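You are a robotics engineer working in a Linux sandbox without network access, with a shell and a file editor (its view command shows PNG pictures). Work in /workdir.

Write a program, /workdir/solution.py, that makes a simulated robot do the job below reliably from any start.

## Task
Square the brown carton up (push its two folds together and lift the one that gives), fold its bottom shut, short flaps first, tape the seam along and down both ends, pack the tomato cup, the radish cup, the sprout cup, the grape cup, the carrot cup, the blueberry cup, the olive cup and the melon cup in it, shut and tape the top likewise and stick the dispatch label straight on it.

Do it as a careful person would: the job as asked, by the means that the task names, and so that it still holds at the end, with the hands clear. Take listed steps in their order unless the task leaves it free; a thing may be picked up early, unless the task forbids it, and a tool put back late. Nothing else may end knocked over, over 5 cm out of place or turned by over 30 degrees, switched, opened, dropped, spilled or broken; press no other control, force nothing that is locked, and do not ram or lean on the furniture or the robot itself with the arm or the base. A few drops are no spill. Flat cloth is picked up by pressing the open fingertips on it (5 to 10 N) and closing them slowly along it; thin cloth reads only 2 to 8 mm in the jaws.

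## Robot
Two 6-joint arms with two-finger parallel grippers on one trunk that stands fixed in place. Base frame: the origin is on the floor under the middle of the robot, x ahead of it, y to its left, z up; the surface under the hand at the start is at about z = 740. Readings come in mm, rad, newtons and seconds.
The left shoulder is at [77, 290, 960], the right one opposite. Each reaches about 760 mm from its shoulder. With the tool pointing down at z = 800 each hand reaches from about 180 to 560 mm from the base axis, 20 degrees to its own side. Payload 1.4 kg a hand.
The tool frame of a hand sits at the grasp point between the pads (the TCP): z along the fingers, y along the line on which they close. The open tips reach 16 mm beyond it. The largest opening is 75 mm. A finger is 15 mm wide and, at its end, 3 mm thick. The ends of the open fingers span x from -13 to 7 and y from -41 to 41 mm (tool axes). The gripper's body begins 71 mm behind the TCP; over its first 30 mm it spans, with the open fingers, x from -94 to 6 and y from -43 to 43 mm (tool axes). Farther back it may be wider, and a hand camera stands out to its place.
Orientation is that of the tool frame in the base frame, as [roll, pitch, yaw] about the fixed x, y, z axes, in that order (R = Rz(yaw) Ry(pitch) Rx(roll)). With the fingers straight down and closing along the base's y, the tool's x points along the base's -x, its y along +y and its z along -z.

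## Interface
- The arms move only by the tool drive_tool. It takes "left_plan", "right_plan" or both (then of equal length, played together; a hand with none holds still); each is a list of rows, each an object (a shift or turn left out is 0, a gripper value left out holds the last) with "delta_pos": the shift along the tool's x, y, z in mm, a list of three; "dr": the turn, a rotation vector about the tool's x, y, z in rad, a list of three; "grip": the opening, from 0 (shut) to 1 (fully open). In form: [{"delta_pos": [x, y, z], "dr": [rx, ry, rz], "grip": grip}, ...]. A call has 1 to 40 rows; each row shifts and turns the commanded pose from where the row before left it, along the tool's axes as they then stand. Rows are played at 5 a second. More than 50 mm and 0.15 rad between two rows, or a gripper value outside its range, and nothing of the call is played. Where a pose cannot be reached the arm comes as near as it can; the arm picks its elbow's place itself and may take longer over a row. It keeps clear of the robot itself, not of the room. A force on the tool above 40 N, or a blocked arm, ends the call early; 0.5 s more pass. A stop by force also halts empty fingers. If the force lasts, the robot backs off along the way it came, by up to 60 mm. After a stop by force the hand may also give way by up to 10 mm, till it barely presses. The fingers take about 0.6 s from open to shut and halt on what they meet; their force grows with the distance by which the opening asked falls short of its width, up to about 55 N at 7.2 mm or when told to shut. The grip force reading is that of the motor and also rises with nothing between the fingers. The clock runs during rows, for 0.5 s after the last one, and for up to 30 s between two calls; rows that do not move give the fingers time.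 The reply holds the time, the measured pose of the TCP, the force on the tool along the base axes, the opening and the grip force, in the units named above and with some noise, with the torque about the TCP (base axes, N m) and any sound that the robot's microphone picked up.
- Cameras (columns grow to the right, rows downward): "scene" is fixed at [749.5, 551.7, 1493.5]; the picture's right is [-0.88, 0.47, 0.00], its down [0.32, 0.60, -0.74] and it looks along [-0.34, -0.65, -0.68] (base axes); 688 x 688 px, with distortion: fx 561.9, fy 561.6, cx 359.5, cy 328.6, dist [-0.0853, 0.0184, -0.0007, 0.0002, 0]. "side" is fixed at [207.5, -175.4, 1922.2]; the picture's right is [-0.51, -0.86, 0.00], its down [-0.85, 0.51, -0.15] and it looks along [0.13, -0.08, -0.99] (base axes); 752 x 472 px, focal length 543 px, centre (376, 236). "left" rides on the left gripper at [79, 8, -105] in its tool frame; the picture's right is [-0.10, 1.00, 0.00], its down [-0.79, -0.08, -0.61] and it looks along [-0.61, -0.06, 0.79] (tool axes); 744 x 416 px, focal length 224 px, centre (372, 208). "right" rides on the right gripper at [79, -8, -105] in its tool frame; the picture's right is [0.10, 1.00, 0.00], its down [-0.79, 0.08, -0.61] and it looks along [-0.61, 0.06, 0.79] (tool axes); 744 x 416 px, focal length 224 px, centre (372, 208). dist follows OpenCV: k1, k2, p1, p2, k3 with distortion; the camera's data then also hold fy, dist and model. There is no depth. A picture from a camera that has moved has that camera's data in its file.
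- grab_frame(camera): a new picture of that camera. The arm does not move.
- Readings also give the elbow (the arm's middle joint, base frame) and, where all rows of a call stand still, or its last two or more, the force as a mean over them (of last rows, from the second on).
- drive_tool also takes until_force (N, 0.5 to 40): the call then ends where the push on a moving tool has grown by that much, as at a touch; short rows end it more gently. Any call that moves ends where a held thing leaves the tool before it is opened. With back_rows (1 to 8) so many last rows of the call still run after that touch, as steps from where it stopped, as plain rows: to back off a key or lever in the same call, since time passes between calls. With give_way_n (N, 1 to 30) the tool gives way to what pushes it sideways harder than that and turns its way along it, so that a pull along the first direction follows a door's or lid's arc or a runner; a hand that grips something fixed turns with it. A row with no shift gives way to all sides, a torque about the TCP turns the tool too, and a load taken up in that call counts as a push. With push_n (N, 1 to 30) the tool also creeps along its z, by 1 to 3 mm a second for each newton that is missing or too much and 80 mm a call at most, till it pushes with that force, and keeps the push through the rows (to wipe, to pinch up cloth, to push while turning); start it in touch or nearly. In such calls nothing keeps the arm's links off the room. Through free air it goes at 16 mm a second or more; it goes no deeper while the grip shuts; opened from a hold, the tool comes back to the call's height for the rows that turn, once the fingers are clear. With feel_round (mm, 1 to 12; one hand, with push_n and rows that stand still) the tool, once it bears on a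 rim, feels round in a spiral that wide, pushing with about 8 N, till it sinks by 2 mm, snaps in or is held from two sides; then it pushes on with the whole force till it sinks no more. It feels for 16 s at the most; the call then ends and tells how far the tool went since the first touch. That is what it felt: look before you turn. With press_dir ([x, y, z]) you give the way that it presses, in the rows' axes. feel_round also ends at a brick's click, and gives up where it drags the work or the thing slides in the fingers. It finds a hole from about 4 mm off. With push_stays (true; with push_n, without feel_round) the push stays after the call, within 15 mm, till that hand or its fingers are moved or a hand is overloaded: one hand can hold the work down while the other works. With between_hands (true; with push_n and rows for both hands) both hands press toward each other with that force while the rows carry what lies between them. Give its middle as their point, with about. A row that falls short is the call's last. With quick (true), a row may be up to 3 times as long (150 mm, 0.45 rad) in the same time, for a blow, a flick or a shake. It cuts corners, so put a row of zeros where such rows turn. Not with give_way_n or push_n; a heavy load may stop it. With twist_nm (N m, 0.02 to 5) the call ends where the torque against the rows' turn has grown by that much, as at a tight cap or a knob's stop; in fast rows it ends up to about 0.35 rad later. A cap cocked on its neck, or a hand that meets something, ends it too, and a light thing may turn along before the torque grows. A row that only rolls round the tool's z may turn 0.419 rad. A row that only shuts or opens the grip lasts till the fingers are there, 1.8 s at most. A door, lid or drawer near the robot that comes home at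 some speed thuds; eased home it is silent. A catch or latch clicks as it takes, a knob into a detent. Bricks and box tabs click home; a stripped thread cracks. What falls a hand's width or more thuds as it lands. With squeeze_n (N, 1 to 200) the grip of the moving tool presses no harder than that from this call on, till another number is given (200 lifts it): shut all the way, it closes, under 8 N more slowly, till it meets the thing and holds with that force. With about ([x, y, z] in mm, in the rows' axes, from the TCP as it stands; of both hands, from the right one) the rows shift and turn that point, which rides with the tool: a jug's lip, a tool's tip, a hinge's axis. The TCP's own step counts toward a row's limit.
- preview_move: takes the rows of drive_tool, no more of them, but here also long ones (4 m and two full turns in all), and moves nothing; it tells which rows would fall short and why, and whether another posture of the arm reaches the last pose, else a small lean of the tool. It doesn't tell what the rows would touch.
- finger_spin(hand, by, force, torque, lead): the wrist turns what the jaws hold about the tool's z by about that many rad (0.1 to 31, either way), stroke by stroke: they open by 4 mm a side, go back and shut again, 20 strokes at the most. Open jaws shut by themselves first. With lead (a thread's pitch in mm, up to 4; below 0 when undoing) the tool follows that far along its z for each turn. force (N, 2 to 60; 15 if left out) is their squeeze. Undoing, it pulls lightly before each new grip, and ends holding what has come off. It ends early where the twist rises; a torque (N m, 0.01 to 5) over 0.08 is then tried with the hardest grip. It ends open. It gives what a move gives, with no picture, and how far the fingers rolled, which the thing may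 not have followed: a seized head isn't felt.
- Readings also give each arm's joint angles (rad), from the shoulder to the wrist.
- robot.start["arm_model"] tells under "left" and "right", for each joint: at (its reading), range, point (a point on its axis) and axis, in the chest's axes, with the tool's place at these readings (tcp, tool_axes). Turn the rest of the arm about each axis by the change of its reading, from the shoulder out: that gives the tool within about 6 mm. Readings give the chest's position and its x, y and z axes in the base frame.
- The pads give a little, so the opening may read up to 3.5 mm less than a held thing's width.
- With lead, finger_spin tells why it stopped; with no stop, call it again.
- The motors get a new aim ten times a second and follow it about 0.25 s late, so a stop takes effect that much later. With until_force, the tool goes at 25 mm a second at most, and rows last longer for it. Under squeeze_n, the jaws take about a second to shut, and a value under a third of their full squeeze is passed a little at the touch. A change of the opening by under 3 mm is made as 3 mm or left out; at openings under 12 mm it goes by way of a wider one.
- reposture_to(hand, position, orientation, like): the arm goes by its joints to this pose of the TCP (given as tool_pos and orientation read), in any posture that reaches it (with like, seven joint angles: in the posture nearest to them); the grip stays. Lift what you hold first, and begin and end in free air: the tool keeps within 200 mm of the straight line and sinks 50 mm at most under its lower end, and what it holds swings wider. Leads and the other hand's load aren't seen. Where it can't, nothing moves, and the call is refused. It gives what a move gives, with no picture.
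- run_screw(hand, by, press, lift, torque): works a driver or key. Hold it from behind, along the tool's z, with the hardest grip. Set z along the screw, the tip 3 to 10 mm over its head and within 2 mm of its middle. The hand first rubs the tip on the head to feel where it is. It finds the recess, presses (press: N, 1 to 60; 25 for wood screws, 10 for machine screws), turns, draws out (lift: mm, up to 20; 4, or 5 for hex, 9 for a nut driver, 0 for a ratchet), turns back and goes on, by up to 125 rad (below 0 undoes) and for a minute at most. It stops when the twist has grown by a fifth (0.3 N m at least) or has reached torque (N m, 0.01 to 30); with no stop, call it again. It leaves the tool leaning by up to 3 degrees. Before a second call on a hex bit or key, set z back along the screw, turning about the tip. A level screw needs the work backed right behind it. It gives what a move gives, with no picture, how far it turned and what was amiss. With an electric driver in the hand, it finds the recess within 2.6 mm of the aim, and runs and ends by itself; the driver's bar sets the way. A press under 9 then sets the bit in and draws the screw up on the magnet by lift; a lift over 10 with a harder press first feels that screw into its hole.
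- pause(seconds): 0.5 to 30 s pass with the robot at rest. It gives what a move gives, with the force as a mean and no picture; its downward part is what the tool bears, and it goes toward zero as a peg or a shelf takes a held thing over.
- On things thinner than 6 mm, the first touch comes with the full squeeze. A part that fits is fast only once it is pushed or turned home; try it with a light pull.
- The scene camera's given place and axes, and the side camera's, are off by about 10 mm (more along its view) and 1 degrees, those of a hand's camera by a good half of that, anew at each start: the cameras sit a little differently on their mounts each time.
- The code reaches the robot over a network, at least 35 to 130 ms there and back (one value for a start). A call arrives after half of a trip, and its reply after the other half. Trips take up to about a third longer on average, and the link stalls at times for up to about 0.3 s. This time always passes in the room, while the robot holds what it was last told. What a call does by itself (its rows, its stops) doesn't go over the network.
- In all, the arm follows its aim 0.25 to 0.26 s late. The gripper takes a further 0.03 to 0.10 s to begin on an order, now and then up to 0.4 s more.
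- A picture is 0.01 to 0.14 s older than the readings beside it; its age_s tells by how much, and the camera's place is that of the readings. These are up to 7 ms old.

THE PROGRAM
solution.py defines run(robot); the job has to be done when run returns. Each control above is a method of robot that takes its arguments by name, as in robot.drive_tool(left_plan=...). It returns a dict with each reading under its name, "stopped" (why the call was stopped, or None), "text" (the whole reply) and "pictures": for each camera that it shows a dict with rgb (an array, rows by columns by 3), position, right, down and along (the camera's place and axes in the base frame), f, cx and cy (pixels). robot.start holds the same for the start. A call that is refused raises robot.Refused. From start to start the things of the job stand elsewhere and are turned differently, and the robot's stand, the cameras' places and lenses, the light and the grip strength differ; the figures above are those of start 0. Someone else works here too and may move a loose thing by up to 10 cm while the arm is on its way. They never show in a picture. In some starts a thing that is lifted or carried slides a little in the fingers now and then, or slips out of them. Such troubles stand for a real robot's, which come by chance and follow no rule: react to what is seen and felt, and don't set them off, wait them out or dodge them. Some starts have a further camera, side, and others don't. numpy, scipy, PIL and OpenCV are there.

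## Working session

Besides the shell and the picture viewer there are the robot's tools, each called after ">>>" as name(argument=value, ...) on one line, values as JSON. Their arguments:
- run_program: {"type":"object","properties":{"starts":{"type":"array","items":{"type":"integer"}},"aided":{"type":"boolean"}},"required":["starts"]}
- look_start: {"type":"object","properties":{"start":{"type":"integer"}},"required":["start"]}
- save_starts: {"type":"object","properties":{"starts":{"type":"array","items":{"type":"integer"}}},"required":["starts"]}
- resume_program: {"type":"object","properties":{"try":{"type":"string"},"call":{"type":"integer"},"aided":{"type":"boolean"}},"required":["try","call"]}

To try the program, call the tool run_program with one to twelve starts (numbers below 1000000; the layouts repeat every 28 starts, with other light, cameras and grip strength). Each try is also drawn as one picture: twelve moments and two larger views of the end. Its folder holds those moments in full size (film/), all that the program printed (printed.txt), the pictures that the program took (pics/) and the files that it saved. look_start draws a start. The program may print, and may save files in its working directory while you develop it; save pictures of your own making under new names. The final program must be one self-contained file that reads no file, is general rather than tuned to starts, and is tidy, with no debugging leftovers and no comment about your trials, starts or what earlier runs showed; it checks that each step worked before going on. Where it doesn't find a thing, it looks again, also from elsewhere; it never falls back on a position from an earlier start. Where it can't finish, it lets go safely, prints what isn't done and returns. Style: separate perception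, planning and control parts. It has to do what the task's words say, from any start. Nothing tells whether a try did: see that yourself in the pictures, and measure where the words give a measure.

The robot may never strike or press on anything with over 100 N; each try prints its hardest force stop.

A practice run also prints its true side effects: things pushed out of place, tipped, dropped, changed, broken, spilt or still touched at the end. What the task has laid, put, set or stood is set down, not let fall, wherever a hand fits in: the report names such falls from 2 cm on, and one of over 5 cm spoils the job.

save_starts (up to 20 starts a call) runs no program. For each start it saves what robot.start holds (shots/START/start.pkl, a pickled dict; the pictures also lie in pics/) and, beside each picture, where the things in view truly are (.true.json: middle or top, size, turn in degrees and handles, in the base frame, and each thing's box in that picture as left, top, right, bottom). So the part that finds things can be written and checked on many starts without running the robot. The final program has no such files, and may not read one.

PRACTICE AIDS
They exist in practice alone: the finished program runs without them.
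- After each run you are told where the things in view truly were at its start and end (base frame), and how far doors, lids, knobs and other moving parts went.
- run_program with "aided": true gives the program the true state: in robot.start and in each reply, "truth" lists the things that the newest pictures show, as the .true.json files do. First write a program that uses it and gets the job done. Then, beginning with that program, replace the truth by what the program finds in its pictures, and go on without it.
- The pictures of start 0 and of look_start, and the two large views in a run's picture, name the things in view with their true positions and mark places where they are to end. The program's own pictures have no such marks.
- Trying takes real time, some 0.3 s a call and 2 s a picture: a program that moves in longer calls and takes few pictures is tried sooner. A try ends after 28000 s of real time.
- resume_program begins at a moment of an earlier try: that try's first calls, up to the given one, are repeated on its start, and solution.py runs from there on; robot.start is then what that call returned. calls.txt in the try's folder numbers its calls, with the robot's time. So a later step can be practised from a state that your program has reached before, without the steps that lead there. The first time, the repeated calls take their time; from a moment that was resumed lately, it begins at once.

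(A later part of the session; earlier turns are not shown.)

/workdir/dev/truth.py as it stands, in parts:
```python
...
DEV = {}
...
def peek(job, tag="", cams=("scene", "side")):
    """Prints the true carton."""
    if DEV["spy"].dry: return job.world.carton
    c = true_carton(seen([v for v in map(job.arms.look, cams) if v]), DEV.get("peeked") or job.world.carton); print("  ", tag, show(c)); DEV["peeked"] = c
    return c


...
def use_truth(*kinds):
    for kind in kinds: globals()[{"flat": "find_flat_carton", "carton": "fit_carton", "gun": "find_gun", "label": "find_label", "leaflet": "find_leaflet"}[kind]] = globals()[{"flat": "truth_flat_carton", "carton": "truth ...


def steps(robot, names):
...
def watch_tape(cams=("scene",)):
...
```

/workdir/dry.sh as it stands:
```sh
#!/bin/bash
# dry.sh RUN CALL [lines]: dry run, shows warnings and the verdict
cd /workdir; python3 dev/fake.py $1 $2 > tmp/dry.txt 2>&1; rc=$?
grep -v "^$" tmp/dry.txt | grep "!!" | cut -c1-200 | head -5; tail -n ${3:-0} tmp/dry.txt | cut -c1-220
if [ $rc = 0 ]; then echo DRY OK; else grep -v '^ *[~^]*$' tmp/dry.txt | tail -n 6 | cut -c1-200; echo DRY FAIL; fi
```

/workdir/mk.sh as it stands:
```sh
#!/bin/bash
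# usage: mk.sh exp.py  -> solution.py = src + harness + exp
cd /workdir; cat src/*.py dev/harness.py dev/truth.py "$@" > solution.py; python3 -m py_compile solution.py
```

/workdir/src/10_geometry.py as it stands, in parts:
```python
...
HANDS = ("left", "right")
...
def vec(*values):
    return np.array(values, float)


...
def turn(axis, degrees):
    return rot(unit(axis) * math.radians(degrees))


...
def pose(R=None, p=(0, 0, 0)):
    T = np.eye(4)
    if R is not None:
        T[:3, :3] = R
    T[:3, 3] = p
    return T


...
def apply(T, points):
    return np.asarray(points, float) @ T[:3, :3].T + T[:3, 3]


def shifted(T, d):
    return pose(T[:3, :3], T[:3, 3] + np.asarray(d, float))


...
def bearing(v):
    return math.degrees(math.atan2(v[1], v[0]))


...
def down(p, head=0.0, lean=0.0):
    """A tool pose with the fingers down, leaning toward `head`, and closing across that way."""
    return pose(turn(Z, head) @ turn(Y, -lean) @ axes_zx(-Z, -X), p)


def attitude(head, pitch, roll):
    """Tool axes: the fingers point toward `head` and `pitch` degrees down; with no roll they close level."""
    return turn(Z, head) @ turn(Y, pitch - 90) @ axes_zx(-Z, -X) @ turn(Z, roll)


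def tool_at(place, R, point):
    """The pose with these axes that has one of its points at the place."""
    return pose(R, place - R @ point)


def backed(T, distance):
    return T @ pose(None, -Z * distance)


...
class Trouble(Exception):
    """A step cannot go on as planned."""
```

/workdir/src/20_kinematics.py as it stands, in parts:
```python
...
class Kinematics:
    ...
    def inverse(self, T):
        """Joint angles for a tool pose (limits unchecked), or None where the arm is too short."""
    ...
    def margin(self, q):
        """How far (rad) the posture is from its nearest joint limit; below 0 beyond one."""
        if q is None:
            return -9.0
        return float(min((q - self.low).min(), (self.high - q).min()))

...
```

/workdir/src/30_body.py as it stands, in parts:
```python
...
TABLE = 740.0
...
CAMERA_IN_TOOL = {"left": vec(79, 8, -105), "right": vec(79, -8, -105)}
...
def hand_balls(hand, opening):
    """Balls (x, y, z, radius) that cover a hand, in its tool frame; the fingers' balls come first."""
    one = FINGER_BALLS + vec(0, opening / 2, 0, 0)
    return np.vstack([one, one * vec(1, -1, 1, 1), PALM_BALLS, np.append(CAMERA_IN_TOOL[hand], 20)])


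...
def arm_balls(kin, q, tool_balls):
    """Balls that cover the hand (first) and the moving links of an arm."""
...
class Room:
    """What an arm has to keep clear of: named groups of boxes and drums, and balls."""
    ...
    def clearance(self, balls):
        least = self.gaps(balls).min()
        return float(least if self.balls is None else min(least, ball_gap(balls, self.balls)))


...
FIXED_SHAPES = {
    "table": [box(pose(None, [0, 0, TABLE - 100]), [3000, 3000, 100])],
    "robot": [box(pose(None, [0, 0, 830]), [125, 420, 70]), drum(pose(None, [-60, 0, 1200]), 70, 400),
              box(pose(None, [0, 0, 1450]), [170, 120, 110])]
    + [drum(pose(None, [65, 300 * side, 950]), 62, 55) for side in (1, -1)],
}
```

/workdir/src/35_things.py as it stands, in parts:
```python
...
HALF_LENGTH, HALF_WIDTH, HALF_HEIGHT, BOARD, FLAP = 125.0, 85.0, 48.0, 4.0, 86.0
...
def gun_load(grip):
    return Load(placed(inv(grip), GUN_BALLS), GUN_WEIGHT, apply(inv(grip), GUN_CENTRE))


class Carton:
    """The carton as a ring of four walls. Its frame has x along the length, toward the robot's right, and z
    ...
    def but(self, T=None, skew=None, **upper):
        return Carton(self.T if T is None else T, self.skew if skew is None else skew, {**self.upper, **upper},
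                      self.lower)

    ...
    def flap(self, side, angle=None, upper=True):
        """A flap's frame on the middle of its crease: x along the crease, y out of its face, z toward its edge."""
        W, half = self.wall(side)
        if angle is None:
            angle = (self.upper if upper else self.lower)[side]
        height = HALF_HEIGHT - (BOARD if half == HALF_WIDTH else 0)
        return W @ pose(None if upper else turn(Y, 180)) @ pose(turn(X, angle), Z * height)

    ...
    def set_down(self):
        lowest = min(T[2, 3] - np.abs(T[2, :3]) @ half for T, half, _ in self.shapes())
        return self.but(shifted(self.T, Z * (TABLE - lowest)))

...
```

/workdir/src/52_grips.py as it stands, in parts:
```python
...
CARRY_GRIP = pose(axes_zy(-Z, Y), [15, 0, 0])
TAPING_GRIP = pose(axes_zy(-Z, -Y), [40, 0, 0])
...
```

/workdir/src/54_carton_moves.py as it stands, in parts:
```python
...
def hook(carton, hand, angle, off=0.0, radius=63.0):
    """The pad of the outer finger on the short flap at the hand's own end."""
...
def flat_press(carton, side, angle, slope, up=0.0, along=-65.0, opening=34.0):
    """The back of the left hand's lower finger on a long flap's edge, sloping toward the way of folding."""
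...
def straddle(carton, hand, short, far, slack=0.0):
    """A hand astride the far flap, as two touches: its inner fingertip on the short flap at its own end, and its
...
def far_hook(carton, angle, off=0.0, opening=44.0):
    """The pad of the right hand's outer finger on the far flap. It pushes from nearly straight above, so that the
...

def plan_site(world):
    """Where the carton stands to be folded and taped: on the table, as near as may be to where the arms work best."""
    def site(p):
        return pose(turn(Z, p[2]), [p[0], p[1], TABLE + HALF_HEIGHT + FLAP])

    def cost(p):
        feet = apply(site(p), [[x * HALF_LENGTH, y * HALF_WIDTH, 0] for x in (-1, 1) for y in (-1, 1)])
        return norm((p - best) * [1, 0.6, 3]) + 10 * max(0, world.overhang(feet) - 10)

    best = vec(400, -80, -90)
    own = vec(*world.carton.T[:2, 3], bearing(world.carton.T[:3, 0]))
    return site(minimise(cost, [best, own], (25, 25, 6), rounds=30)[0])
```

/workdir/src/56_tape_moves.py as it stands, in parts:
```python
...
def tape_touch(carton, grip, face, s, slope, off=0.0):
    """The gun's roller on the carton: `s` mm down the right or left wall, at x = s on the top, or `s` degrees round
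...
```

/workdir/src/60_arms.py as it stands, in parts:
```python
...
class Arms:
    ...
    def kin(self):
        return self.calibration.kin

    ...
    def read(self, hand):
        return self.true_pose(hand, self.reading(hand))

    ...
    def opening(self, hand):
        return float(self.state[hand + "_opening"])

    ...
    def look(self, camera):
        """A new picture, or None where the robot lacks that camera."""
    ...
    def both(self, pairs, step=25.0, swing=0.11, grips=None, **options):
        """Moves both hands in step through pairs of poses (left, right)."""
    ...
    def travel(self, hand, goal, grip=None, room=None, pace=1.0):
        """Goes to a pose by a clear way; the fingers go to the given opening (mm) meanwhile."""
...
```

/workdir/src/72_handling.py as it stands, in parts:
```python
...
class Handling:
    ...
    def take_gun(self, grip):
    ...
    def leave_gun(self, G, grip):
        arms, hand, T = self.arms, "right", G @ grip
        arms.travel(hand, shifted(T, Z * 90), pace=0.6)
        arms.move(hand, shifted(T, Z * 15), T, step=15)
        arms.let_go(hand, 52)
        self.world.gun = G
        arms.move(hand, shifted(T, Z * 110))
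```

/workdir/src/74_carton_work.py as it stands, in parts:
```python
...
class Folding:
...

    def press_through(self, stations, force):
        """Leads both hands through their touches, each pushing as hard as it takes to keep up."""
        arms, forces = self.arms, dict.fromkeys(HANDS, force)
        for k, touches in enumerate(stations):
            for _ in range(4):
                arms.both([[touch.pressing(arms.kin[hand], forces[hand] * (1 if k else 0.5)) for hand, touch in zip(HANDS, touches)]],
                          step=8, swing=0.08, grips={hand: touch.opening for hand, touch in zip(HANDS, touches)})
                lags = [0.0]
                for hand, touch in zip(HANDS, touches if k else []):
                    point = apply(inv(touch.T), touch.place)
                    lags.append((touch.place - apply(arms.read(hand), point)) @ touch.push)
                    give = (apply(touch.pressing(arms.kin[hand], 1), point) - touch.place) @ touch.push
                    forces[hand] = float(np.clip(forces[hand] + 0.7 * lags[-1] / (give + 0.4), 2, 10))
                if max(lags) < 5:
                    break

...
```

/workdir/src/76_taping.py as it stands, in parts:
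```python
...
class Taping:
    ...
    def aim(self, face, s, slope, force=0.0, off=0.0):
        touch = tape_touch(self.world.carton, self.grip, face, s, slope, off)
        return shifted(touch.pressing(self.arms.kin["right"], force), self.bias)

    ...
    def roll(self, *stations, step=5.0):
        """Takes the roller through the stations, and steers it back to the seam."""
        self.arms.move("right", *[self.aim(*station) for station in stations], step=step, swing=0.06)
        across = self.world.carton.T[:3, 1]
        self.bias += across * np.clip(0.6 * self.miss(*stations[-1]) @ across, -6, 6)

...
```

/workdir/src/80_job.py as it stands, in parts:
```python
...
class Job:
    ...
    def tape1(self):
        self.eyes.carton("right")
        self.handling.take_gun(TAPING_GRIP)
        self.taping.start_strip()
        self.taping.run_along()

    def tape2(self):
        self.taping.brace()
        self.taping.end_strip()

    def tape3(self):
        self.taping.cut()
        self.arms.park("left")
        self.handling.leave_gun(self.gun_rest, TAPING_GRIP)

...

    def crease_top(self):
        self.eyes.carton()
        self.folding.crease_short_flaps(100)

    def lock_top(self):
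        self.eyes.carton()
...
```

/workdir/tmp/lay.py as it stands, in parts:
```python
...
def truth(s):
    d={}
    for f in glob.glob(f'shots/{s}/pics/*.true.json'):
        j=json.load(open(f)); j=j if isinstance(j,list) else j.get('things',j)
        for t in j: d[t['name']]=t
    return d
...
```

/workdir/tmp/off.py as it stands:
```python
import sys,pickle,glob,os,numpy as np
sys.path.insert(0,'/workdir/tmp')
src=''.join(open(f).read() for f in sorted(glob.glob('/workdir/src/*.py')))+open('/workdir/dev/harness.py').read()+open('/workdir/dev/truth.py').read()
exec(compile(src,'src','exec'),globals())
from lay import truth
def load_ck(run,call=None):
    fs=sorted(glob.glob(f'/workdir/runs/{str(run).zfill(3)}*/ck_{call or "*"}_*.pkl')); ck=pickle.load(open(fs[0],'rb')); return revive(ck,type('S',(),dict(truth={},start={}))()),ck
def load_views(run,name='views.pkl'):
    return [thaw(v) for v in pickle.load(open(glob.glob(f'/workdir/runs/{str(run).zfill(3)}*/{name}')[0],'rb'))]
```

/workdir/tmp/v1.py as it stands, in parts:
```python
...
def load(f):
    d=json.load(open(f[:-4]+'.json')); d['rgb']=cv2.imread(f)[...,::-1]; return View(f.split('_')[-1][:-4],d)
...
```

>>> resume_program(try="085_start11", call=585, aided=true)

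```text
start 11: the program ran to its end; ended at 1225 s after 86 calls; force stops 0; side effects: cup carton back top is still touched; cup carton front top is still touched; picture: runs/088_start11/film.png
truly, at the start (base frame, mm): brown carton middle [435.0, 65.0, 742.0], turned -90.0 degrees; tomato cup middle [408.0, 251.0, 770.0], turned 72.0 degrees; brown carton inside top [393.0, 65.0, 828.0], turned -90.0 degrees; radish cup middle [323.0, -532.0, 770.0], turned 174.0 degrees; sprout cup middle [404.0, 373.0, 770.0], turned 97.0 degrees; grape cup middle [504.0, 273.0, 770.0], turned 157.0 degrees; carrot cup middle [660.0, 352.0, 770.0], turned 110.0 degrees; blueberry cup middle [569.0, 384.0, 770.0], turned 164.0 degrees; olive cup middle [620.0, 210.0, 770.0], turned -94.0 degrees; melon cup middle [778.0, 278.0, 770.0], turned -145.0 degrees; dispatch label middle [510.0, -475.0, 815.0], turned -90.0 degrees; brown carton back bottom flap middle [344.0, -105.0, 752.0], turned to 0.0 degrees (shut 90.0, open 0.0); brown carton front bottom flap middle [344.0, 65.0, 742.0], turned to 0.0 degrees (shut 90.0, open 0.0); brown carton left bottom flap middle [348.0, 105.0, 749.0], turned to 0.0 degrees (shut 90.0, open 0.0); brown carton back wall middle [435.0, -105.0, 752.0], turned to 178.0 degrees (shut 90.0, open 0.0); brown carton left wall middle [435.0, 105.0, 749.0], turned to 2.0 degrees (shut 90.0, open 0.0)
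truly, at the end (base frame, mm): brown carton middle [482.0, -31.0, 790.0], turned -89.0 degrees; tomato cup middle [443.0, 67.0, 777.0], turned 32.0 degrees; radish cup middle [343.0, 65.0, 777.0], turned -61.0 degrees; sprout cup middle [449.0, -122.0, 777.0], turned -7.0 degrees; grape cup middle [500.0, 350.0, 764.0], turned 174.0 degrees; carrot cup middle [428.0, 229.0, 764.0], turned 42.0 degrees; blueberry cup middle [453.0, -26.0, 773.0], turned 64.0 degrees; olive cup middle [343.0, -30.0, 773.0], turned -171.0 degrees; melon cup middle [397.0, -64.0, 776.0], turned 98.0 degrees; dispatch label middle [510.0, -475.0, 815.0], turned -90.0 degrees; brown carton left top flap middle [393.0, 53.0, 834.0], turned to 90.0 degrees (shut 90.0, open 0.0); brown carton front top flap middle [439.0, -31.0, 838.0], turned to 89.7 degrees (shut 90.0, open 0.0); brown carton left wall middle [393.0, 96.0, 790.0], turned to 91.0 degrees (shut 90.0, open 0.0); brown carton back top flap middle [352.0, -30.0, 838.0], turned to 90.3 degrees (shut 90.0, open 0.0); brown carton left bottom flap middle [393.0, 53.0, 745.0], turned to 89.7 degrees (shut 90.0, open 0.0); brown carton front bottom flap middle [439.0, -32.0, 742.0], turned to 90.0 degrees (shut 90.0, open 0.0)
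truly, parts that move: brown carton back bottom flap turns from 90 (shut) to 0 (open) degrees: 0 at the start, 0 to 0 on the way, 0 at the end; brown carton front bottom flap turns from 90 (shut) to 0 (open) degrees: 0 at the start, 0 to 90 on the way, 90 at the end; brown carton left bottom flap turns from 90 (shut) to 0 (open) degrees: 0 at the start, 0 to 89.9 on the way, 89.7 at the end; brown carton back wall turns from 90 (shut) to 0 (open) degrees: 178 at the start, 87.9 to 178 on the way, 88.8 at the end; brown carton left wall turns from 90 (shut) to 0 (open) degrees: 2 at the start, 2 to 92.1 on the way, 91 at the end; brown carton back top flap turns from 90 (shut) to 0 (open) degrees: 1.1 at the start, -1.5 to 90.3 on the way, 90.3 at the end; brown carton left top flap turns from 90 (shut) to 0 (open) degrees: 0.9 at the start, 0.9 to 113.5 on the way, 90 at the end; brown carton front top flap turns from 90 (shut) to 0 (open) degrees: 1.1 at the start, 0.5 to 90.3 on the way, 89.7 at the end
   carton at [391. -23. 790.] yaw -89 pitch -0 roll -0 skew 88 up [1, 0, 1, 1] low [97, 93, 90, 90]
== crease_top done: call 602, t 1126
   carton at [391. -23. 790.] yaw -89 pitch 0 roll -0 skew 88 up [65, 64, 0, 0] low [97, 93, 90, 90]
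== lock_top done: call 616, t 1147
   [84. 16. 88.] [ 1. -1.] [113, 88, 0, 44]
   [86.  8. 80.] [ 1. -1.] [113, 88, 0, 54]
   [86.  6. 78.] [ 1. -1.] [114, 89, 0, 56]
   [87.  2. 73.] [ 2. -2.] [88, 89, 0, 62]
   [87. -3. 60.] [ 1. -2.] [89, 89, 0, 78]
   [87. -4. 49.] [ 1. -2.] [90, 90, 0, 90]
== far_top done: call 645, t 1180
   carton at [389. -25. 790.] yaw -90 pitch -0 roll -0 skew 89 up [86, 88, -2, 51] low [97, 93, 90, 90]
== fold_top done: call 669, t 1224
    at [395. -31. 790.] yaw -89 pitch -0 roll 0 skew 89 up [90, 88, 90, 90] low [90, 93, 90, 90]
```

```bash
cd /workdir; cat src/56_tape_moves.py src/76_taping.py; sed -n 1,20p src/35_things.py; sed -n 76,141p src/35_things.py
```

```text
# ======================================================== planning: the tape's way

def tape_touch(carton, grip, face, s, slope, off=0.0):
    """The gun's roller on the carton: `s` mm down the right or left wall, at x = s on the top, or `s` degrees round
    an edge. The gun's handle leads, and rises from the level by `slope` degrees."""
    top, end = HALF_HEIGHT + BOARD / 2, HALF_LENGTH + BOARD
    spot, normal = {"right": (vec(end, 0, top - s), X), "right edge": (vec(end, 0, top), X * cosd(s) + Z * sind(s)),
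                    "top": (vec(s, 0, top), Z), "left edge": (vec(-end, 0, top), Z * cosd(s) - X * sind(s)),
                    "left": (vec(-end, 0, top - s), -X)}[face]
    u, v = X * cosd(slope) - Z * sind(slope), X * sind(slope) + Z * cosd(slope)
    G = carton.T @ tool_at(spot + normal * (ROLLER_RADIUS + off), np.column_stack([u, v, cross(u, v)]), ROLLER)
    return Touch(G @ grip, apply(G, ROLLER), -carton.T[:3, :3] @ normal, None)


def plan_brace(kin, carton, room, others):
    """Where the left hand's shut fingers press on the top, well clear of the other arm's balls."""
    balls = hand_balls("left", 0)

    def brace(p):
        return tool_at(apply(carton.T, [p[3], p[4], HALF_HEIGHT + BOARD]), attitude(*p[:3]), TIP)

    def cost(p):
        value, arm = strain(kin, brace(p), room, balls, FINGER_ENDS, 12)
        crowded = 0 if arm is None else 1 - ball_gap(arm, others) / 60
        return max(value, crowded) + max(0, abs(p[3]) - 105, abs(p[4]) - 70, 42 - abs(p[4])) / 10 + max(0, 65 - p[1]) / 40

    seeds = [(head, pitch, roll, x, y) for head in (-90, -45, 0) for pitch in (60, 85) for roll in (-60, 0, 60)
             for x in (-90, 0) for y in (60, -60)]
    p, value = minimise(cost, seeds, (15, 8, 20, 20, 10), rounds=20)
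    return brace(p), value


# ======================================================= control: taping

class Taping:
    """Lays one strip up the right wall, along the seam and down the left wall, while the left hand holds the carton."""

    def __init__(self, arms, eyes):
        self.arms, self.eyes, self.world = arms, eyes, arms.world
        self.grip, self.bias = TAPING_GRIP, np.zeros(3)

    def aim(self, face, s, slope, force=0.0, off=0.0):
        touch = tape_touch(self.world.carton, self.grip, face, s, slope, off)
        return shifted(touch.pressing(self.arms.kin["right"], force), self.bias)

    def miss(self, face, s, slope, force=0.0, off=0.0):
        """What the roller lacks of a station."""
        roller = apply(self.arms.read("right") @ inv(self.grip), ROLLER)
        return tape_touch(self.world.carton, self.grip, face, s, slope, off).place - roller

    def roll(self, *stations, step=5.0):
        """Takes the roller through the stations, and steers it back to the seam."""
        self.arms.move("right", *[self.aim(*station) for station in stations], step=step, swing=0.06)
        across = self.world.carton.T[:3, 1]
        self.bias += across * np.clip(0.6 * self.miss(*stations[-1]) @ across, -6, 6)

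    def start_strip(self):
        self.bias = np.zeros(3)
        self.arms.travel("right", self.aim("right", 62, 115, 0, 30), pace=0.6)
        self.roll(("right", 70, 115, 0, 12), ("right", 70, 115, 0, 4), step=8)
        self.roll(("right", 70, 115, 6), step=8)
        self.roll(("right", 35, 115, 6))
        self.roll(("right", 3, 115, 6))
        self.roll(("right", -2, 115), step=6)
        self.roll(("right edge", 30, 115, 0, 6), ("top", 135, 115, 0, 8))
        self.roll(("top", 115, 115, 0, 6), ("top", 115, 115, 1))
        self.roll(("top", 113, 115, 8))
        self.roll(("top", 90, 105, 8))
        self.roll(("top", 60, 85, 9))

    def run_along(self):
        arms = self.arms
        lifted = shifted(arms.read("left"), Z * 15)
        arms.move("left", lifted, shifted(lifted, Z * 35 - self.world.carton.T[:3, 0] * 150), step=12)
        arms.travel("left", down(vec(300, 520, 1000), 30), grip=0)
        for station in ((0, 65), (-50, 50), (-90, 35), (-115, 25)):
            self.roll(("top", *station, 9), step=6)

    def brace(self):
        arms, kin = self.arms, self.arms.kin["right"]
        poses = [arms.read("right")] + [self.aim("left", *key) for key in ((0, 25), (68, 25), (68, 45), (68, 62))]
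        others = np.vstack([arm_balls(kin, kin.inverse(T), arms.tool_balls("right")) for T in poses])
        T, value = plan_brace(arms.kin["left"], self.world.carton, Room(self.world.groups()), others)
        arms.travel("left", shifted(T, Z * 25), grip=0)
        arms.move("left", T, arms.kin["left"].loaded(T, -Z * 25, apply(T, TIP)), step=6)

    def end_strip(self):
        self.roll(("top", -118, 25, 9), step=6)
        self.roll(("top", -122, 25, 0, 2), step=6)
        self.roll(("left edge", 45, 25, 0, 5), ("left", 5, 25, 0, 5))
        self.roll(("left", 10, 25, 1), ("left", 10, 25, 6))
        self.roll(("left", 40, 25, 6))
        self.roll(("left", 68, 25, 6))

    def cut(self):
        """Swings the gun off the wall till the tape parts."""
        arms = self.arms
        self.roll(("left", 68, 28, 0, 10), step=8)
        arms.move("left", shifted(arms.read("left"), Z * 25), step=8)
        arms.travel("left", down(vec(300, 520, 1000), 30))
        for off, s, slope in ((50, 66, 55), (85, 64, 75), (110, 62, 86), (135, 55, 95)):
            self.roll(("left", s, slope, 0, off), step=12)
            if "snap" in arms.heard:
                break


# ====================================================== models: the things

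CUP_RADIUS, CUP_HEIGHT = 27.0, 60.0
HALF_LENGTH, HALF_WIDTH, HALF_HEIGHT, BOARD, FLAP = 125.0, 85.0, 48.0, 4.0, 86.0
SIDES = ("left", "right", "near", "far")
ROLLER, ROLLER_RADIUS = vec(231, -32, 0), 14.5
GUN_HEIGHT, GUN_WEIGHT, GUN_CENTRE = 29.0, 4.0, vec(95, 15, 0)
GUN_BALLS = np.array([[-45, 0, 0, 22], [-15, 0, 0, 22], [118, 26, 0, 52], [90, 50, 0, 30], [146, 50, 0, 30],
                      [118, 55, 0, 30], [146, 2, 0, 30], [90, 2, 0, 30], [185, -10, 0, 28], [212, -18, 14, 16],
                      [212, -18, -14, 16], [231, -32, 14, 14], [231, -32, -14, 14]], float)


class Load:
    """What a hand holds, in the tool's frame: balls that cover it, its weight and where that acts."""

    def __init__(self, balls, weight=0.0, centre=(0, 0, 0)):
        self.balls, self.weight, self.centre = balls, weight, np.asarray(centre, float)

        return Carton(self.T @ pose(turn(X, 180)), 180 - self.skew, {s: self.lower[swap[s]] for s in SIDES},
                      {s: self.upper[swap[s]] for s in SIDES})


def lying_carton(corner, along, skew):
    """The carton on its long wall, given the left end of that wall on the table and the way along it."""
    middle = corner + along * (HALF_LENGTH + HALF_WIDTH * cosd(skew)) + Z * (BOARD + HALF_WIDTH * sind(skew))
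    return Carton(pose(axes_zx(cross(along, Z), along), middle), skew)


def corners(shapes):
    return np.vstack([apply(T, half * np.array(list(itertools.product((-1, 1), repeat=3)))) for T, half, _ in shapes])


def cup_shape(foot):
    return drum(pose(None, foot + Z * CUP_HEIGHT / 2), CUP_RADIUS + 1, CUP_HEIGHT / 2)


def cup_balls(foot):
    return np.array([[*(foot + Z * height), CUP_RADIUS + 1] for height in (26, 38)])


def gun_shapes(G):
    return [box(G, [60, 12, 20]), drum(G @ pose(None, [118, 26, 2]), 55, 30), drum(G @ pose(None, ROLLER), 15, 28),
            box(G @ pose(turn(Z, -55), [197, 0, 0]), [55, 16, 28]), box(G @ pose(None, [150, -10, -27]), [85, 35, 2])]


def feeder_shapes(L):
    """L is the label's frame: y along its length, away from the end that stands out."""
    return [box(L @ pose(None, [0, 28, -38]), [50, 58, 38]), box(L, [38, 57, 1])]


class World:
    def __init__(self):
        self.cups, self.carton, self.gun, self.label, self.leaflet = {}, None, None, None, []
        self.table, self.packed = None, []

    def outline_table(self):
        """The table is known to be where the things stand."""
        points = [corners(self.carton.shapes()), apply(self.gun, GUN_BALLS[:, :3]), corners(feeder_shapes(self.label))]
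        points += [p + heading(way) * CUP_RADIUS for p in self.cups.values() for way in range(0, 360, 45)]
        self.table = cv2.convexHull(np.vstack(points)[:, :2].astype(np.float32))

    def overhang(self, points):
        """How far the points stand out beyond the known table; below 0 if they are all on it."""
        return -min(cv2.pointPolygonTest(self.table, (float(p[0]), float(p[1])), True) for p in points)

    def groups(self):
        out = dict(FIXED_SHAPES)
        out.update({name: [cup_shape(foot)] for name, foot in self.cups.items()})
        if self.carton is not None:
            out.update(self.carton.groups())
        if self.gun is not None:
            out["gun"] = gun_shapes(self.gun)
        if self.label is not None:
            out["feeder"] = feeder_shapes(self.label)
        if self.leaflet:
            out["leaflet"] = self.leaflet
        return out


def filling(shapes):
    """Points, as balls of no size, that fill the parts of the shapes that are as low as a cup."""
    grid = plane_grid((100, -800), (900, 700), 14.0, 0).reshape(-1, 3)
    balls = np.vstack([np.column_stack([grid + Z * (TABLE + height), np.zeros(len(grid))]) for height in (5, 30, 55)])
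    return balls[Room({"shapes": shapes}).gaps(balls).min(0) < 8]
```

```bash
cd /workdir && python3 - <<'EOF'
from PIL import Image
import json,glob
im=Image.open('runs/088_start11/film.png'); print(im.size)
im.crop((120,600,520,1000)).resize((1000,1000),Image.LANCZOS).save('tmp/a.png')
print(open(glob.glob('shots/11/pics/000_scene.true.json')[0]).read()[:2500])
EOF
ls runs/088_start11/film
```

```text
(1280, 1000)
{"time_s": 0.0, "things": [{"name": "brown carton", "centre": [435.0, 65.0, 742.0], "size": [250.0, 96.0, 4.0], "yaw": -90.0, "tilt": 0, "foot_top_z": [740.0, 743.0], "box": [339, 409, 439, 493]}, {"name": "tomato cup", "centre": [408.0, 251.0, 770.0], "size": [54.0, 54.0, 60.0], "yaw": 72.0, "tilt": 0, "foot_top_z": [740.0, 800.0], "box": [346, 483, 384, 515]}, {"name": "brown carton inside", "top": [393.0, 65.0, 828.0], "size": [238.0, 158.0], "yaw": -90.0}, {"name": "radish cup", "centre": [323.0, -532.0, 770.0], "size": [54.0, 54.0, 60.0], "yaw": 174.0, "tilt": 0, "foot_top_z": [740.0, 800.0], "box": [555, 212, 585, 246]}, {"name": "sprout cup", "centre": [404.0, 373.0, 770.0], "size": [54.0, 54.0, 60.0], "yaw": 97.0, "tilt": 0, "foot_top_z": [740.0, 800.0], "box": [305, 553, 328, 573]}, {"name": "grape cup", "centre": [504.0, 273.0, 770.0], "size": [54.0, 54.0, 60.0], "yaw": 157.0, "tilt": 0, "foot_top_z": [740.0, 800.0], "box": [281, 467, 318, 515]}, {"name": "carrot cup", "centre": [660.0, 352.0, 770.0], "size": [54.0, 54.0, 60.0], "yaw": 110.0, "tilt": 0, "foot_top_z": [740.0, 800.0], "box": [162, 464, 202, 512]}, {"name": "blueberry cup", "centre": [569.0, 384.0, 770.0], "size": [54.0, 54.0, 60.0], "yaw": 164.0, "tilt": 0, "foot_top_z": [740.0, 800.0], "box": [199, 508, 239, 557]}, {"name": "olive cup", "centre": [620.0, 210.0, 770.0], "size": [54.0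, 54.0, 60.0], "yaw": -94.0, "tilt": 0, "foot_top_z": [740.0, 800.0], "box": [239, 407, 274, 453]}, {"name": "melon cup", "centre": [778.0, 278.0, 770.0], "size": [54.0, 54.0, 60.0], "yaw": -145.0, "tilt": 0, "foot_top_z": [740.0, 800.0], "box": [133, 399, 170, 444]}, {"name": "dispatch label", "centre": [510.0, -475.0, 815.0], "size": [76.0, 114.0, 0.0], "yaw": -90.0, "tilt": 0, "foot_top_z": [814.0, 816.0], "box": [448, 184, 490, 207]}, {"name": "brown carton back bottom flap", "centre": [344.0, -105.0, 752.0], "handles": [[309.0, -145.0, 752.0]], "moves": "turns", "axis": [0.0, -1.0, 0.0], "pivot": [387.0, -105.0, 752.0], "now": 0.0, "shut_open": [90.0, 0.0], "box": [440, 316, 527, 429]}, {"name": "brown carton front bottom flap", "centre": [344.0, 65.0, 742.0], "handles": [[309.0, 106.0, 742.0]], "moves": "turns", "axis": [0.0, 1.0, 0.0], "pivot": [387.0, 65.0, 742.0], "now": 0.0, "shut_open": [90.0, 0.0], "box": [395, 400, 502, 497]}, {"name": "brown carton left bottom flap", "centre": [348.0, 105.0, 749.0], "handles": [[313.0, 78.0, 750.0]], "moves": "turns", "axis": [0.0, -1.0, 0.03], "pivot": [3
00_1083s.png
01_1083s.png
02_1083s.png
03_1126s.png
04_1160s.png
05_1161s.png
06_1168s.png
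07_1169s.png
08_1171s.png
09_1180s.png
10_1224s.png
11_1225s.png
```

```bash
cd /workdir && cat > tmp/t3.py <<'EOF'
exec(open('/workdir/tmp/off.py').read())
job,ck=load_ck(88,669); kin=job.arms.kin
ST=[("right",62,115,30),("right",70,115,0),("top",115,115,0),("top",60,85,0),("top",-50,50,0),("top",-115,25,0),("left",68,25,0),("left",66,55,50),("left",62,86,110),("left",55,95,135)]
balls=np.vstack([hand_balls("right",22),gun_load(TAPING_GRIP).balls])
for z in (874,790):
 for cx,cy,yaw in ((400,-80,-90),(395,-31,-90),(410,-31,-90),(430,-31,-90),(410,-80,-90),(430,-80,-90),(395,-31,-85),(395,-31,-95)):
  c=Carton(pose(turn(Z,yaw),[cx,cy,z])); s=""
  for f,d,sl,off in ST:
    T=tape_touch(c,TAPING_GRIP,f,d,sl,off).T; q=kin["right"].inverse(T)
    if q is None: s+="     X    "
    else:
        m=np.minimum(q-kin["right"].low,kin["right"].high-q); s+=" j%d %.2f/%3.0f"%(m.argmin(),m.min(),Room(FIXED_SHAPES).clearance(arm_balls(kin["right"],q,hand_balls("right",22))))
  print(z,cx,cy,yaw,s)
  if z==874: break
EOF
python3 tmp/t3.py; cat src/30_body.py | sed -n 62,111p | grep -n "FIXED" -A8
```

```text
874 400 -80 -90  j2 0.22/ 35 j2 0.17/ 21 j2 0.46/ 46 j2 0.70/ 65 j4 0.40/ 55 j4 0.30/ 84 j4 0.29/ 75 j4 0.31/ 82 j4 0.35/ 71 j4 0.36/ 65
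790 400 -80 -90  j3 0.01/ 10 j3 -0.10/ -1 j2 0.15/ 18 j2 0.41/ 72 j4 0.40/ 63 j4 0.30/ 80 j4 0.28/ 46 j4 0.31/ 81 j4 0.35/ 79 j4 0.36/ 79
790 395 -31 -90  j2 -0.06/-11 j3 -0.11/-14 j2 0.14/ 15 j2 0.50/ 82 j4 0.35/ 78 j2 0.24/ 56     X     j4 0.27/ 69 j4 0.31/ 82 j4 0.31/ 81
790 410 -31 -90  j2 -0.00/  4 j3 -0.10/  1 j2 0.17/ 24 j2 0.53/ 84 j4 0.38/ 78 j2 0.15/ 48     X     j4 0.30/ 68 j4 0.33/ 83 j4 0.34/ 82
790 430 -31 -90  j3 0.00/ 23 j3 -0.08/ 21 j2 0.22/ 39 j2 0.58/ 86 j4 0.42/ 79     X         X     j2 0.27/ 60 j4 0.37/ 84 j4 0.38/ 83
790 410 -80 -90  j3 0.01/ 19 j3 -0.09/  8 j2 0.17/ 24 j2 0.43/ 75 j4 0.42/ 65 j4 0.32/ 87 j4 0.30/ 46 j4 0.32/ 87 j4 0.37/ 79 j4 0.38/ 79
790 430 -80 -90  j3 0.02/ 37 j3 -0.07/ 27 j2 0.23/ 39 j2 0.47/ 80 j4 0.46/ 67 j4 0.35/ 90 j4 0.33/ 40 j4 0.36/ 88 j4 0.40/ 80 j4 0.41/ 79
790 395 -31 -85  j3 0.00/ 18 j3 -0.09/ 11 j2 0.19/ 28 j2 0.48/ 80 j4 0.42/ 71 j4 0.32/ 43 j2 0.07/  7 j4 0.32/ 47 j4 0.37/ 80 j4 0.37/ 80
790 395 -31 -95  j2 -0.16/-39 j2 -0.17/-37 j2 0.11/  9 j2 0.53/ 83 j4 0.28/ 79     X         X     j2 -0.04/ 32 j4 0.25/ 85 j4 0.26/ 83
45:FIXED_SHAPES = {
46-    "table": [box(pose(None, [0, 0, TABLE - 100]), [3000, 3000, 100])],
47-    "robot": [box(pose(None, [0, 0, 830]), [125, 420, 70]), drum(pose(None, [-60, 0, 1200]), 70, 400),
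48-              box(pose(None, [0, 0, 1450]), [170, 120, 110])]
49-    + [drum(pose(None, [65, 300 * side, 950]), 62, 55) for side in (1, -1)],
50-}
```

```bash
cd /workdir; ls runs/*/pics/*right.png | wc -l; python3 - <<'EOF'
import json
d=json.load(open('shots/11/pics/000_scene.true.json'))
print([k for k in d if k!='things']); print([t['name'] for t in d['things']])
EOF
```

```text
350
['time_s']
['brown carton', 'tomato cup', 'brown carton inside', 'radish cup', 'sprout cup', 'grape cup', 'carrot cup', 'blueberry cup', 'olive cup', 'melon cup', 'dispatch label', 'brown carton back bottom flap', 'brown carton front bottom flap', 'brown carton left bottom flap', 'brown carton back wall', 'brown carton left wall']
```

```bash
cd /workdir && cat > tmp/t3.py <<'EOF'
exec(open('/workdir/tmp/off.py').read())
job,ck=load_ck(88,669); kin=job.arms.kin
ST=[("right",56,105,30),("right",64,105,0),("top",115,110,0),("top",-50,50,0),("top",-115,25,0),("left",64,25,0),("left",66,55,50),("left",55,95,135)]
def m(hand,T):
    q=kin[hand].inverse(T)
    return "  X " if q is None else "%4.0f"%(100*kin[hand].margin(q))
for tilt in (0,5):
 grip=TAPING_GRIP@pose(turn(Y,tilt))
 print(tilt,grip[:3,2].round(2))
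 for cx,cy,yaw in ((395,-31,-90),(400,-60,-87),(410,-80,-90),(420,-80,-87),(435,-80,-87),(420,-100,-87),(420,-60,-84)):
  c=Carton(pose(turn(Z,yaw),[cx,cy,790])); s=""
  for f,d,sl,off in ST: s+=m("right",tape_touch(c,grip,f,d,sl,off).T)
  if tilt==0:
    s+=" |hook"+"".join(m(h,hook(c,h,a,*o).T) for h in HANDS for a,o in ((0,(30,70)),(100,())))
    s+=" |strad"+"".join(m(h,T) for h in HANDS for T in (backed(straddle(c,h,52,0,30)[0].T,75),straddle(c,h,98,48)[0].T,backed(straddle(c,h,88,46,14)[0].T,100)))
    s+=" |fh"+m("right",shifted(far_hook(c,46).T,Z*45))+m("right",far_hook(c,88).T)
    s+=" |flat"+"".join(m("left",flat_press(c,sd,a,sl).T) for sd,a,sl in (("near",0,16),("near",90,-6),("far",0,18),("far",90,0)))
  print(cx,cy,yaw,s)
EOF
python3 tmp/t3.py
```

```text
0 [ 0.  0. -1.]
395 -31 -90   -2  -3  18  35  24  X   27  31 |hook 100 106  80  96 |strad  72  63  47  65  49  37 |fh  88  83 |flat   5  41  66  23
400 -60 -87    5   2  21  42  32  30  33  38 |hook 102 111  68  93 |strad  74  73  56  59  47  36 |fh  85  79 |flat  14  48  72  31
410 -80 -90    5   1  20  42  32  30  32  38 |hook 105 109  68  93 |strad  68  83  64  59  46  36 |fh  85  80 |flat  16  53  70  36
420 -80 -87   14  10  26  48  36  34  37  43 |hook 108 111  61  87 |strad  69  86  67  54  51  41 |fh  79  75 |flat  19  55  73  39
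435 -80 -87   19  15  30  51  39  37  40  46 |hook 106 110  58  84 |strad  66  91  71  51  57  46 |fh  78  72 |flat  20  57  72  41
420 -100 -87   16  11  27  50  38  36  38  45 |hook 109 112  56  80 |strad  68  93  73  52  49  41 |fh  74  73 |flat  23  59  75  44
420 -60 -84   18  14  29  51  38  36  39  45 |hook 104 112  59  85 |strad  73  79  62  51  56  45 |fh  78  73 |flat  18  52  74  36
5 [ 0.1  0.  -1. ]
395 -31 -90    5   3  26  30  X   X    9  35
400 -60 -87   12   8  29  37  25  19  29  41
410 -80 -90   12   7  28  37  24  23  29  41
420 -80 -87   20  15  34  43  29  27  34  46
435 -80 -87   25  21  38  46  31  29  36  49
420 -100 -87   22  17  35  45  30  28  35  48
420 -60 -84   24  19  37  46  31  29  35  48
```

```bash
cd /workdir && cat > tmp/t4.py <<'EOF'
exec(open('/workdir/tmp/off.py').read())
for s in range(28):
    t=truth(s); c=t.get('brown carton'); g=t.get('red tape gun'); l=t.get('dispatch label'); r=t.get('radish cup'); i=t.get('brown carton inside')
    f=lambda k:"(%d,%d)%d"%(*k.get('centre',k.get('top'))[:2],k['yaw']) if k else None
    gs="h(%d,%d)%d"%(*g['handles'][0][:2],g['yaw']) if g else None
    print(s,"carton",f(c or i),"gun",gs,"label",f(l),"radish",f(r))
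EOF
python3 tmp/t4.py
```

```text
0 carton (383,-72)-83 gun None label (388,-591)-86 radish (264,-635)-117
1 carton (293,-35)-90 gun None label (410,-575)-90 radish (228,-645)-120
2 carton (335,-28)-81 gun None label (474,-536)-93 radish (353,-586)-72
3 carton (332,354)-45 gun None label (767,25)-45 radish (631,-151)-129
4 carton (372,69)-72 gun None label (522,-605)-103 radish (393,-614)80
5 carton (366,56)-105 gun None label (388,-623)-72 radish (240,-665)-138
6 carton (361,-87)-87 gun None label (518,-643)-85 radish (344,-699)-45
7 carton (433,85)-88 gun None label (490,-489)-86 radish (301,-511)147
8 carton (408,50)-76 gun h(315,-374)10 label (514,-479)-88 radish (346,-505)162
9 carton (458,63)-113 gun None label (603,-493)-119 radish (332,-514)-168
10 carton (443,65)-90 gun None label (560,-475)-90 radish (534,-580)1
11 carton (435,65)-90 gun None label (510,-475)-90 radish (323,-532)174
12 carton (380,-8)-83 gun None label (551,-537)-84 radish (343,-566)-57
13 carton (335,65)-90 gun None label (410,-475)-90 radish (275,-515)91
14 carton (422,-26)-87 gun None label (493,-660)-93 radish (346,-678)64
15 carton (335,65)-90 gun None label (410,-475)-90 radish (232,-537)105
16 carton (335,-35)-90 gun None label (410,-575)-90 radish (234,-674)-62
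17 carton (370,-5)-84 gun None label (469,-556)-65 radish (304,-566)-124
18 carton (462,56)-74 gun None label (615,-490)-100 radish (415,-525)-127
19 carton (485,-85)-90 gun None label (560,-625)-90 radish (377,-674)-130
20 carton (364,47)-71 gun None label (452,-493)-115 radish (332,-509)20
21 carton (435,65)-90 gun h(365,-374)10 label (510,-475)-90 radish (381,-570)136
22 carton (393,63)-86 gun None label (583,-497)-110 radish (457,-540)-126
23 carton (338,-48)-83 gun None label (366,-620)-94 radish (206,-649)16
24 carton (407,47)-60 gun None label (618,-502)-82 radish (468,-488)-143
25 carton (335,65)-90 gun None label (410,-475)-90 radish (293,-537)-82
26 carton (336,5)-111 gun h(265,-424)10 label (444,-560)-101 radish (327,-589)31
27 carton (485,65)-90 gun None label (560,-475)-90 radish (437,-541)-98
```

```bash
cd /workdir && python3 - <<'EOF'
p='src/54_carton_moves.py'; s=open(p).read()
s=s.replace('''def plan_site(world):''','''def short_flap_grip(carton, hand):
    """The fingers, from above, round the upright short flap at the hand's own end."""
    F = carton.flap(hand)
    place = apply(F, [0, 0, FLAP - 24]) - carton.T[:3, 1] * 10
    return tool_at(place, down(place, bearing(carton.T[:3, 1]), 10)[:3, :3], vec(-5, 0, 4))


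def plan_site(world):''')
open(p,'w').write(s)
p='src/74_carton_work.py'; s=open(p).read()
s=s.replace('''    def press_through(self''','''    def slide(self, goal):
        """Draws the open carton over the table by its short flaps."""
        arms, carton = self.arms, self.world.carton
        moved = carton.but(goal).set_down()
        first, last = ([short_flap_grip(c, hand) for hand in HANDS] for c in (carton, moved))
        for hand, T in zip(HANDS, first):
            arms.travel(hand, shifted(T, Z * 65), grip=45)
        arms.both([first], step=15)
        arms.both([first] * 2, grips=dict.fromkeys(HANDS, 0), squeeze_n=200)
        if not all(1.2 < arms.opening(hand) < 6 for hand in HANDS):
            raise Trouble("the carton's flaps are not in the fingers")
        arms.both([last], step=10)
        arms.both([last] * 2, grips=dict.fromkeys(HANDS, 40))
        self.world.carton = moved
        arms.both([[shifted(T, Z * 65) for T in last]])

    def press_through(self''')
open(p,'w').write(s)
p='src/76_taping.py'; s=open(p).read()
a=s.index('        self.arms.travel("right", self.aim("right", 62'); b=s.index('        self.roll(("top", 90, 105')
s=s[:a]+'''        depth, slope = (70, 115) if self.world.carton.T[2, 3] > TABLE + 100 else (65, 107)
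        self.arms.travel("right", self.aim("right", depth - 8, slope, 0, 30), pace=0.6)
        self.roll(("right", depth, slope, 0, 12), ("right", depth, slope, 0, 4), step=8)
        self.roll(("right", depth, slope, 6), step=8)
        self.roll(("right", 35, 111, 6))
        self.roll(("right", 3, 115, 6))
        self.roll(("right", -2, 115), step=6)
        self.roll(("right edge", 30, 115, 0, 6), ("top", 135, 115, 0, 8))
        self.roll(("top", 115, 115, 0, 6), ("top", 115, 115, 1))
        self.roll(("top", 113, 115, 8))
'''+s[b:]
open(p,'w').write(s)
p='src/80_job.py'; s=open(p).read()
s=s.replace('''    def crease_top(self):
        self.eyes.carton()
''','''    def crease_top(self):
        self.eyes.carton()
        self.folding.slide(shifted(self.site, X * 30) @ pose(turn(Z, 4)))
        self.eyes.carton()
''')
s+='''
    def top1(self):
        self.tape1()

    def top2(self):
        self.tape2()

    def top3(self):
        self.tape3()

    def gun_back(self):
        self.handling.take_gun(CARRY_GRIP)
        self.handling.leave_gun(self.gun_home, CARRY_GRIP)
'''
open(p,'w').write(s)
EOF
cat > dev/x5.py <<'EOF'

def watch(fold): pass

def run(robot):
    use_truth("flat", "carton", "gun", "label", "leaflet"); DEV["watch"] = watch; watch_tape()
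    spy, job = steps(robot, ["pack", "crease_top", "lock_top", "far_top", "fold_top", "top1", "top2", "top3", "gun_back"]); peek(job)
    arms = job.arms
    L = job.world.label
    for T in (tool_at(vec(560, -60, 960), attitude(10, 50, 0), CAMERA_IN_TOOL["right"]), ):
        try:
            arms.travel("right", T, grip=75); arms.look("right")
        except Trouble as e: print(e)
EOF
./mk.sh dev/x5.py; ./dry.sh 085 585 16
```

```text
Traceback (most recent call last):
  File "/workdir/dev/fake.py", line 43, in <module>
    G['run'](robot)
    ~~~~~~~~^^^^^^^
  File "solution.py", line 2415, in run
    spy, job = steps(robot, ["pack", "crease_top", "lock_top", "far_top", "fold_top", "top1", "top2", "top3", "gun_back"]); peek(job)
               ~~~~~^^^^^^^^^^^^^^^^^^^^^^^^^^^^^^^^^^^^^^^^^^^^^^^^^^^^^^^^^^^^^^^^^^^^^^^^^^^^^^^^^^^^^^^^^^^^^^^^^^^^^^
  File "solution.py", line 2371, in steps
    getattr(job, name)(); checkpoint(job, name)
    ~~~~~~~~~~~~~~~~~~^^
  File "solution.py", line 2127, in crease_top
    self.folding.slide(shifted(self.site, X * 30) @ pose(turn(Z, 4)))
    ~~~~~~~~~~~~~~~~~~^^^^^^^^^^^^^^^^^^^^^^^^^^^^^^^^^^^^^^^^^^^^^^^
  File "solution.py", line 1860, in slide
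    raise Trouble("the carton's flaps are not in the fingers")
sol.Trouble: the carton's flaps are not in the fingers
    getattr(job, name)(); checkpoint(job, name)
  File "solution.py", line 2127, in crease_top
    self.folding.slide(shifted(self.site, X * 30) @ pose(turn(Z, 4)))
  File "solution.py", line 1860, in slide
    raise Trouble("the carton's flaps are not in the fingers")
sol.Trouble: the carton's flaps are not in the fingers
DRY FAIL
```

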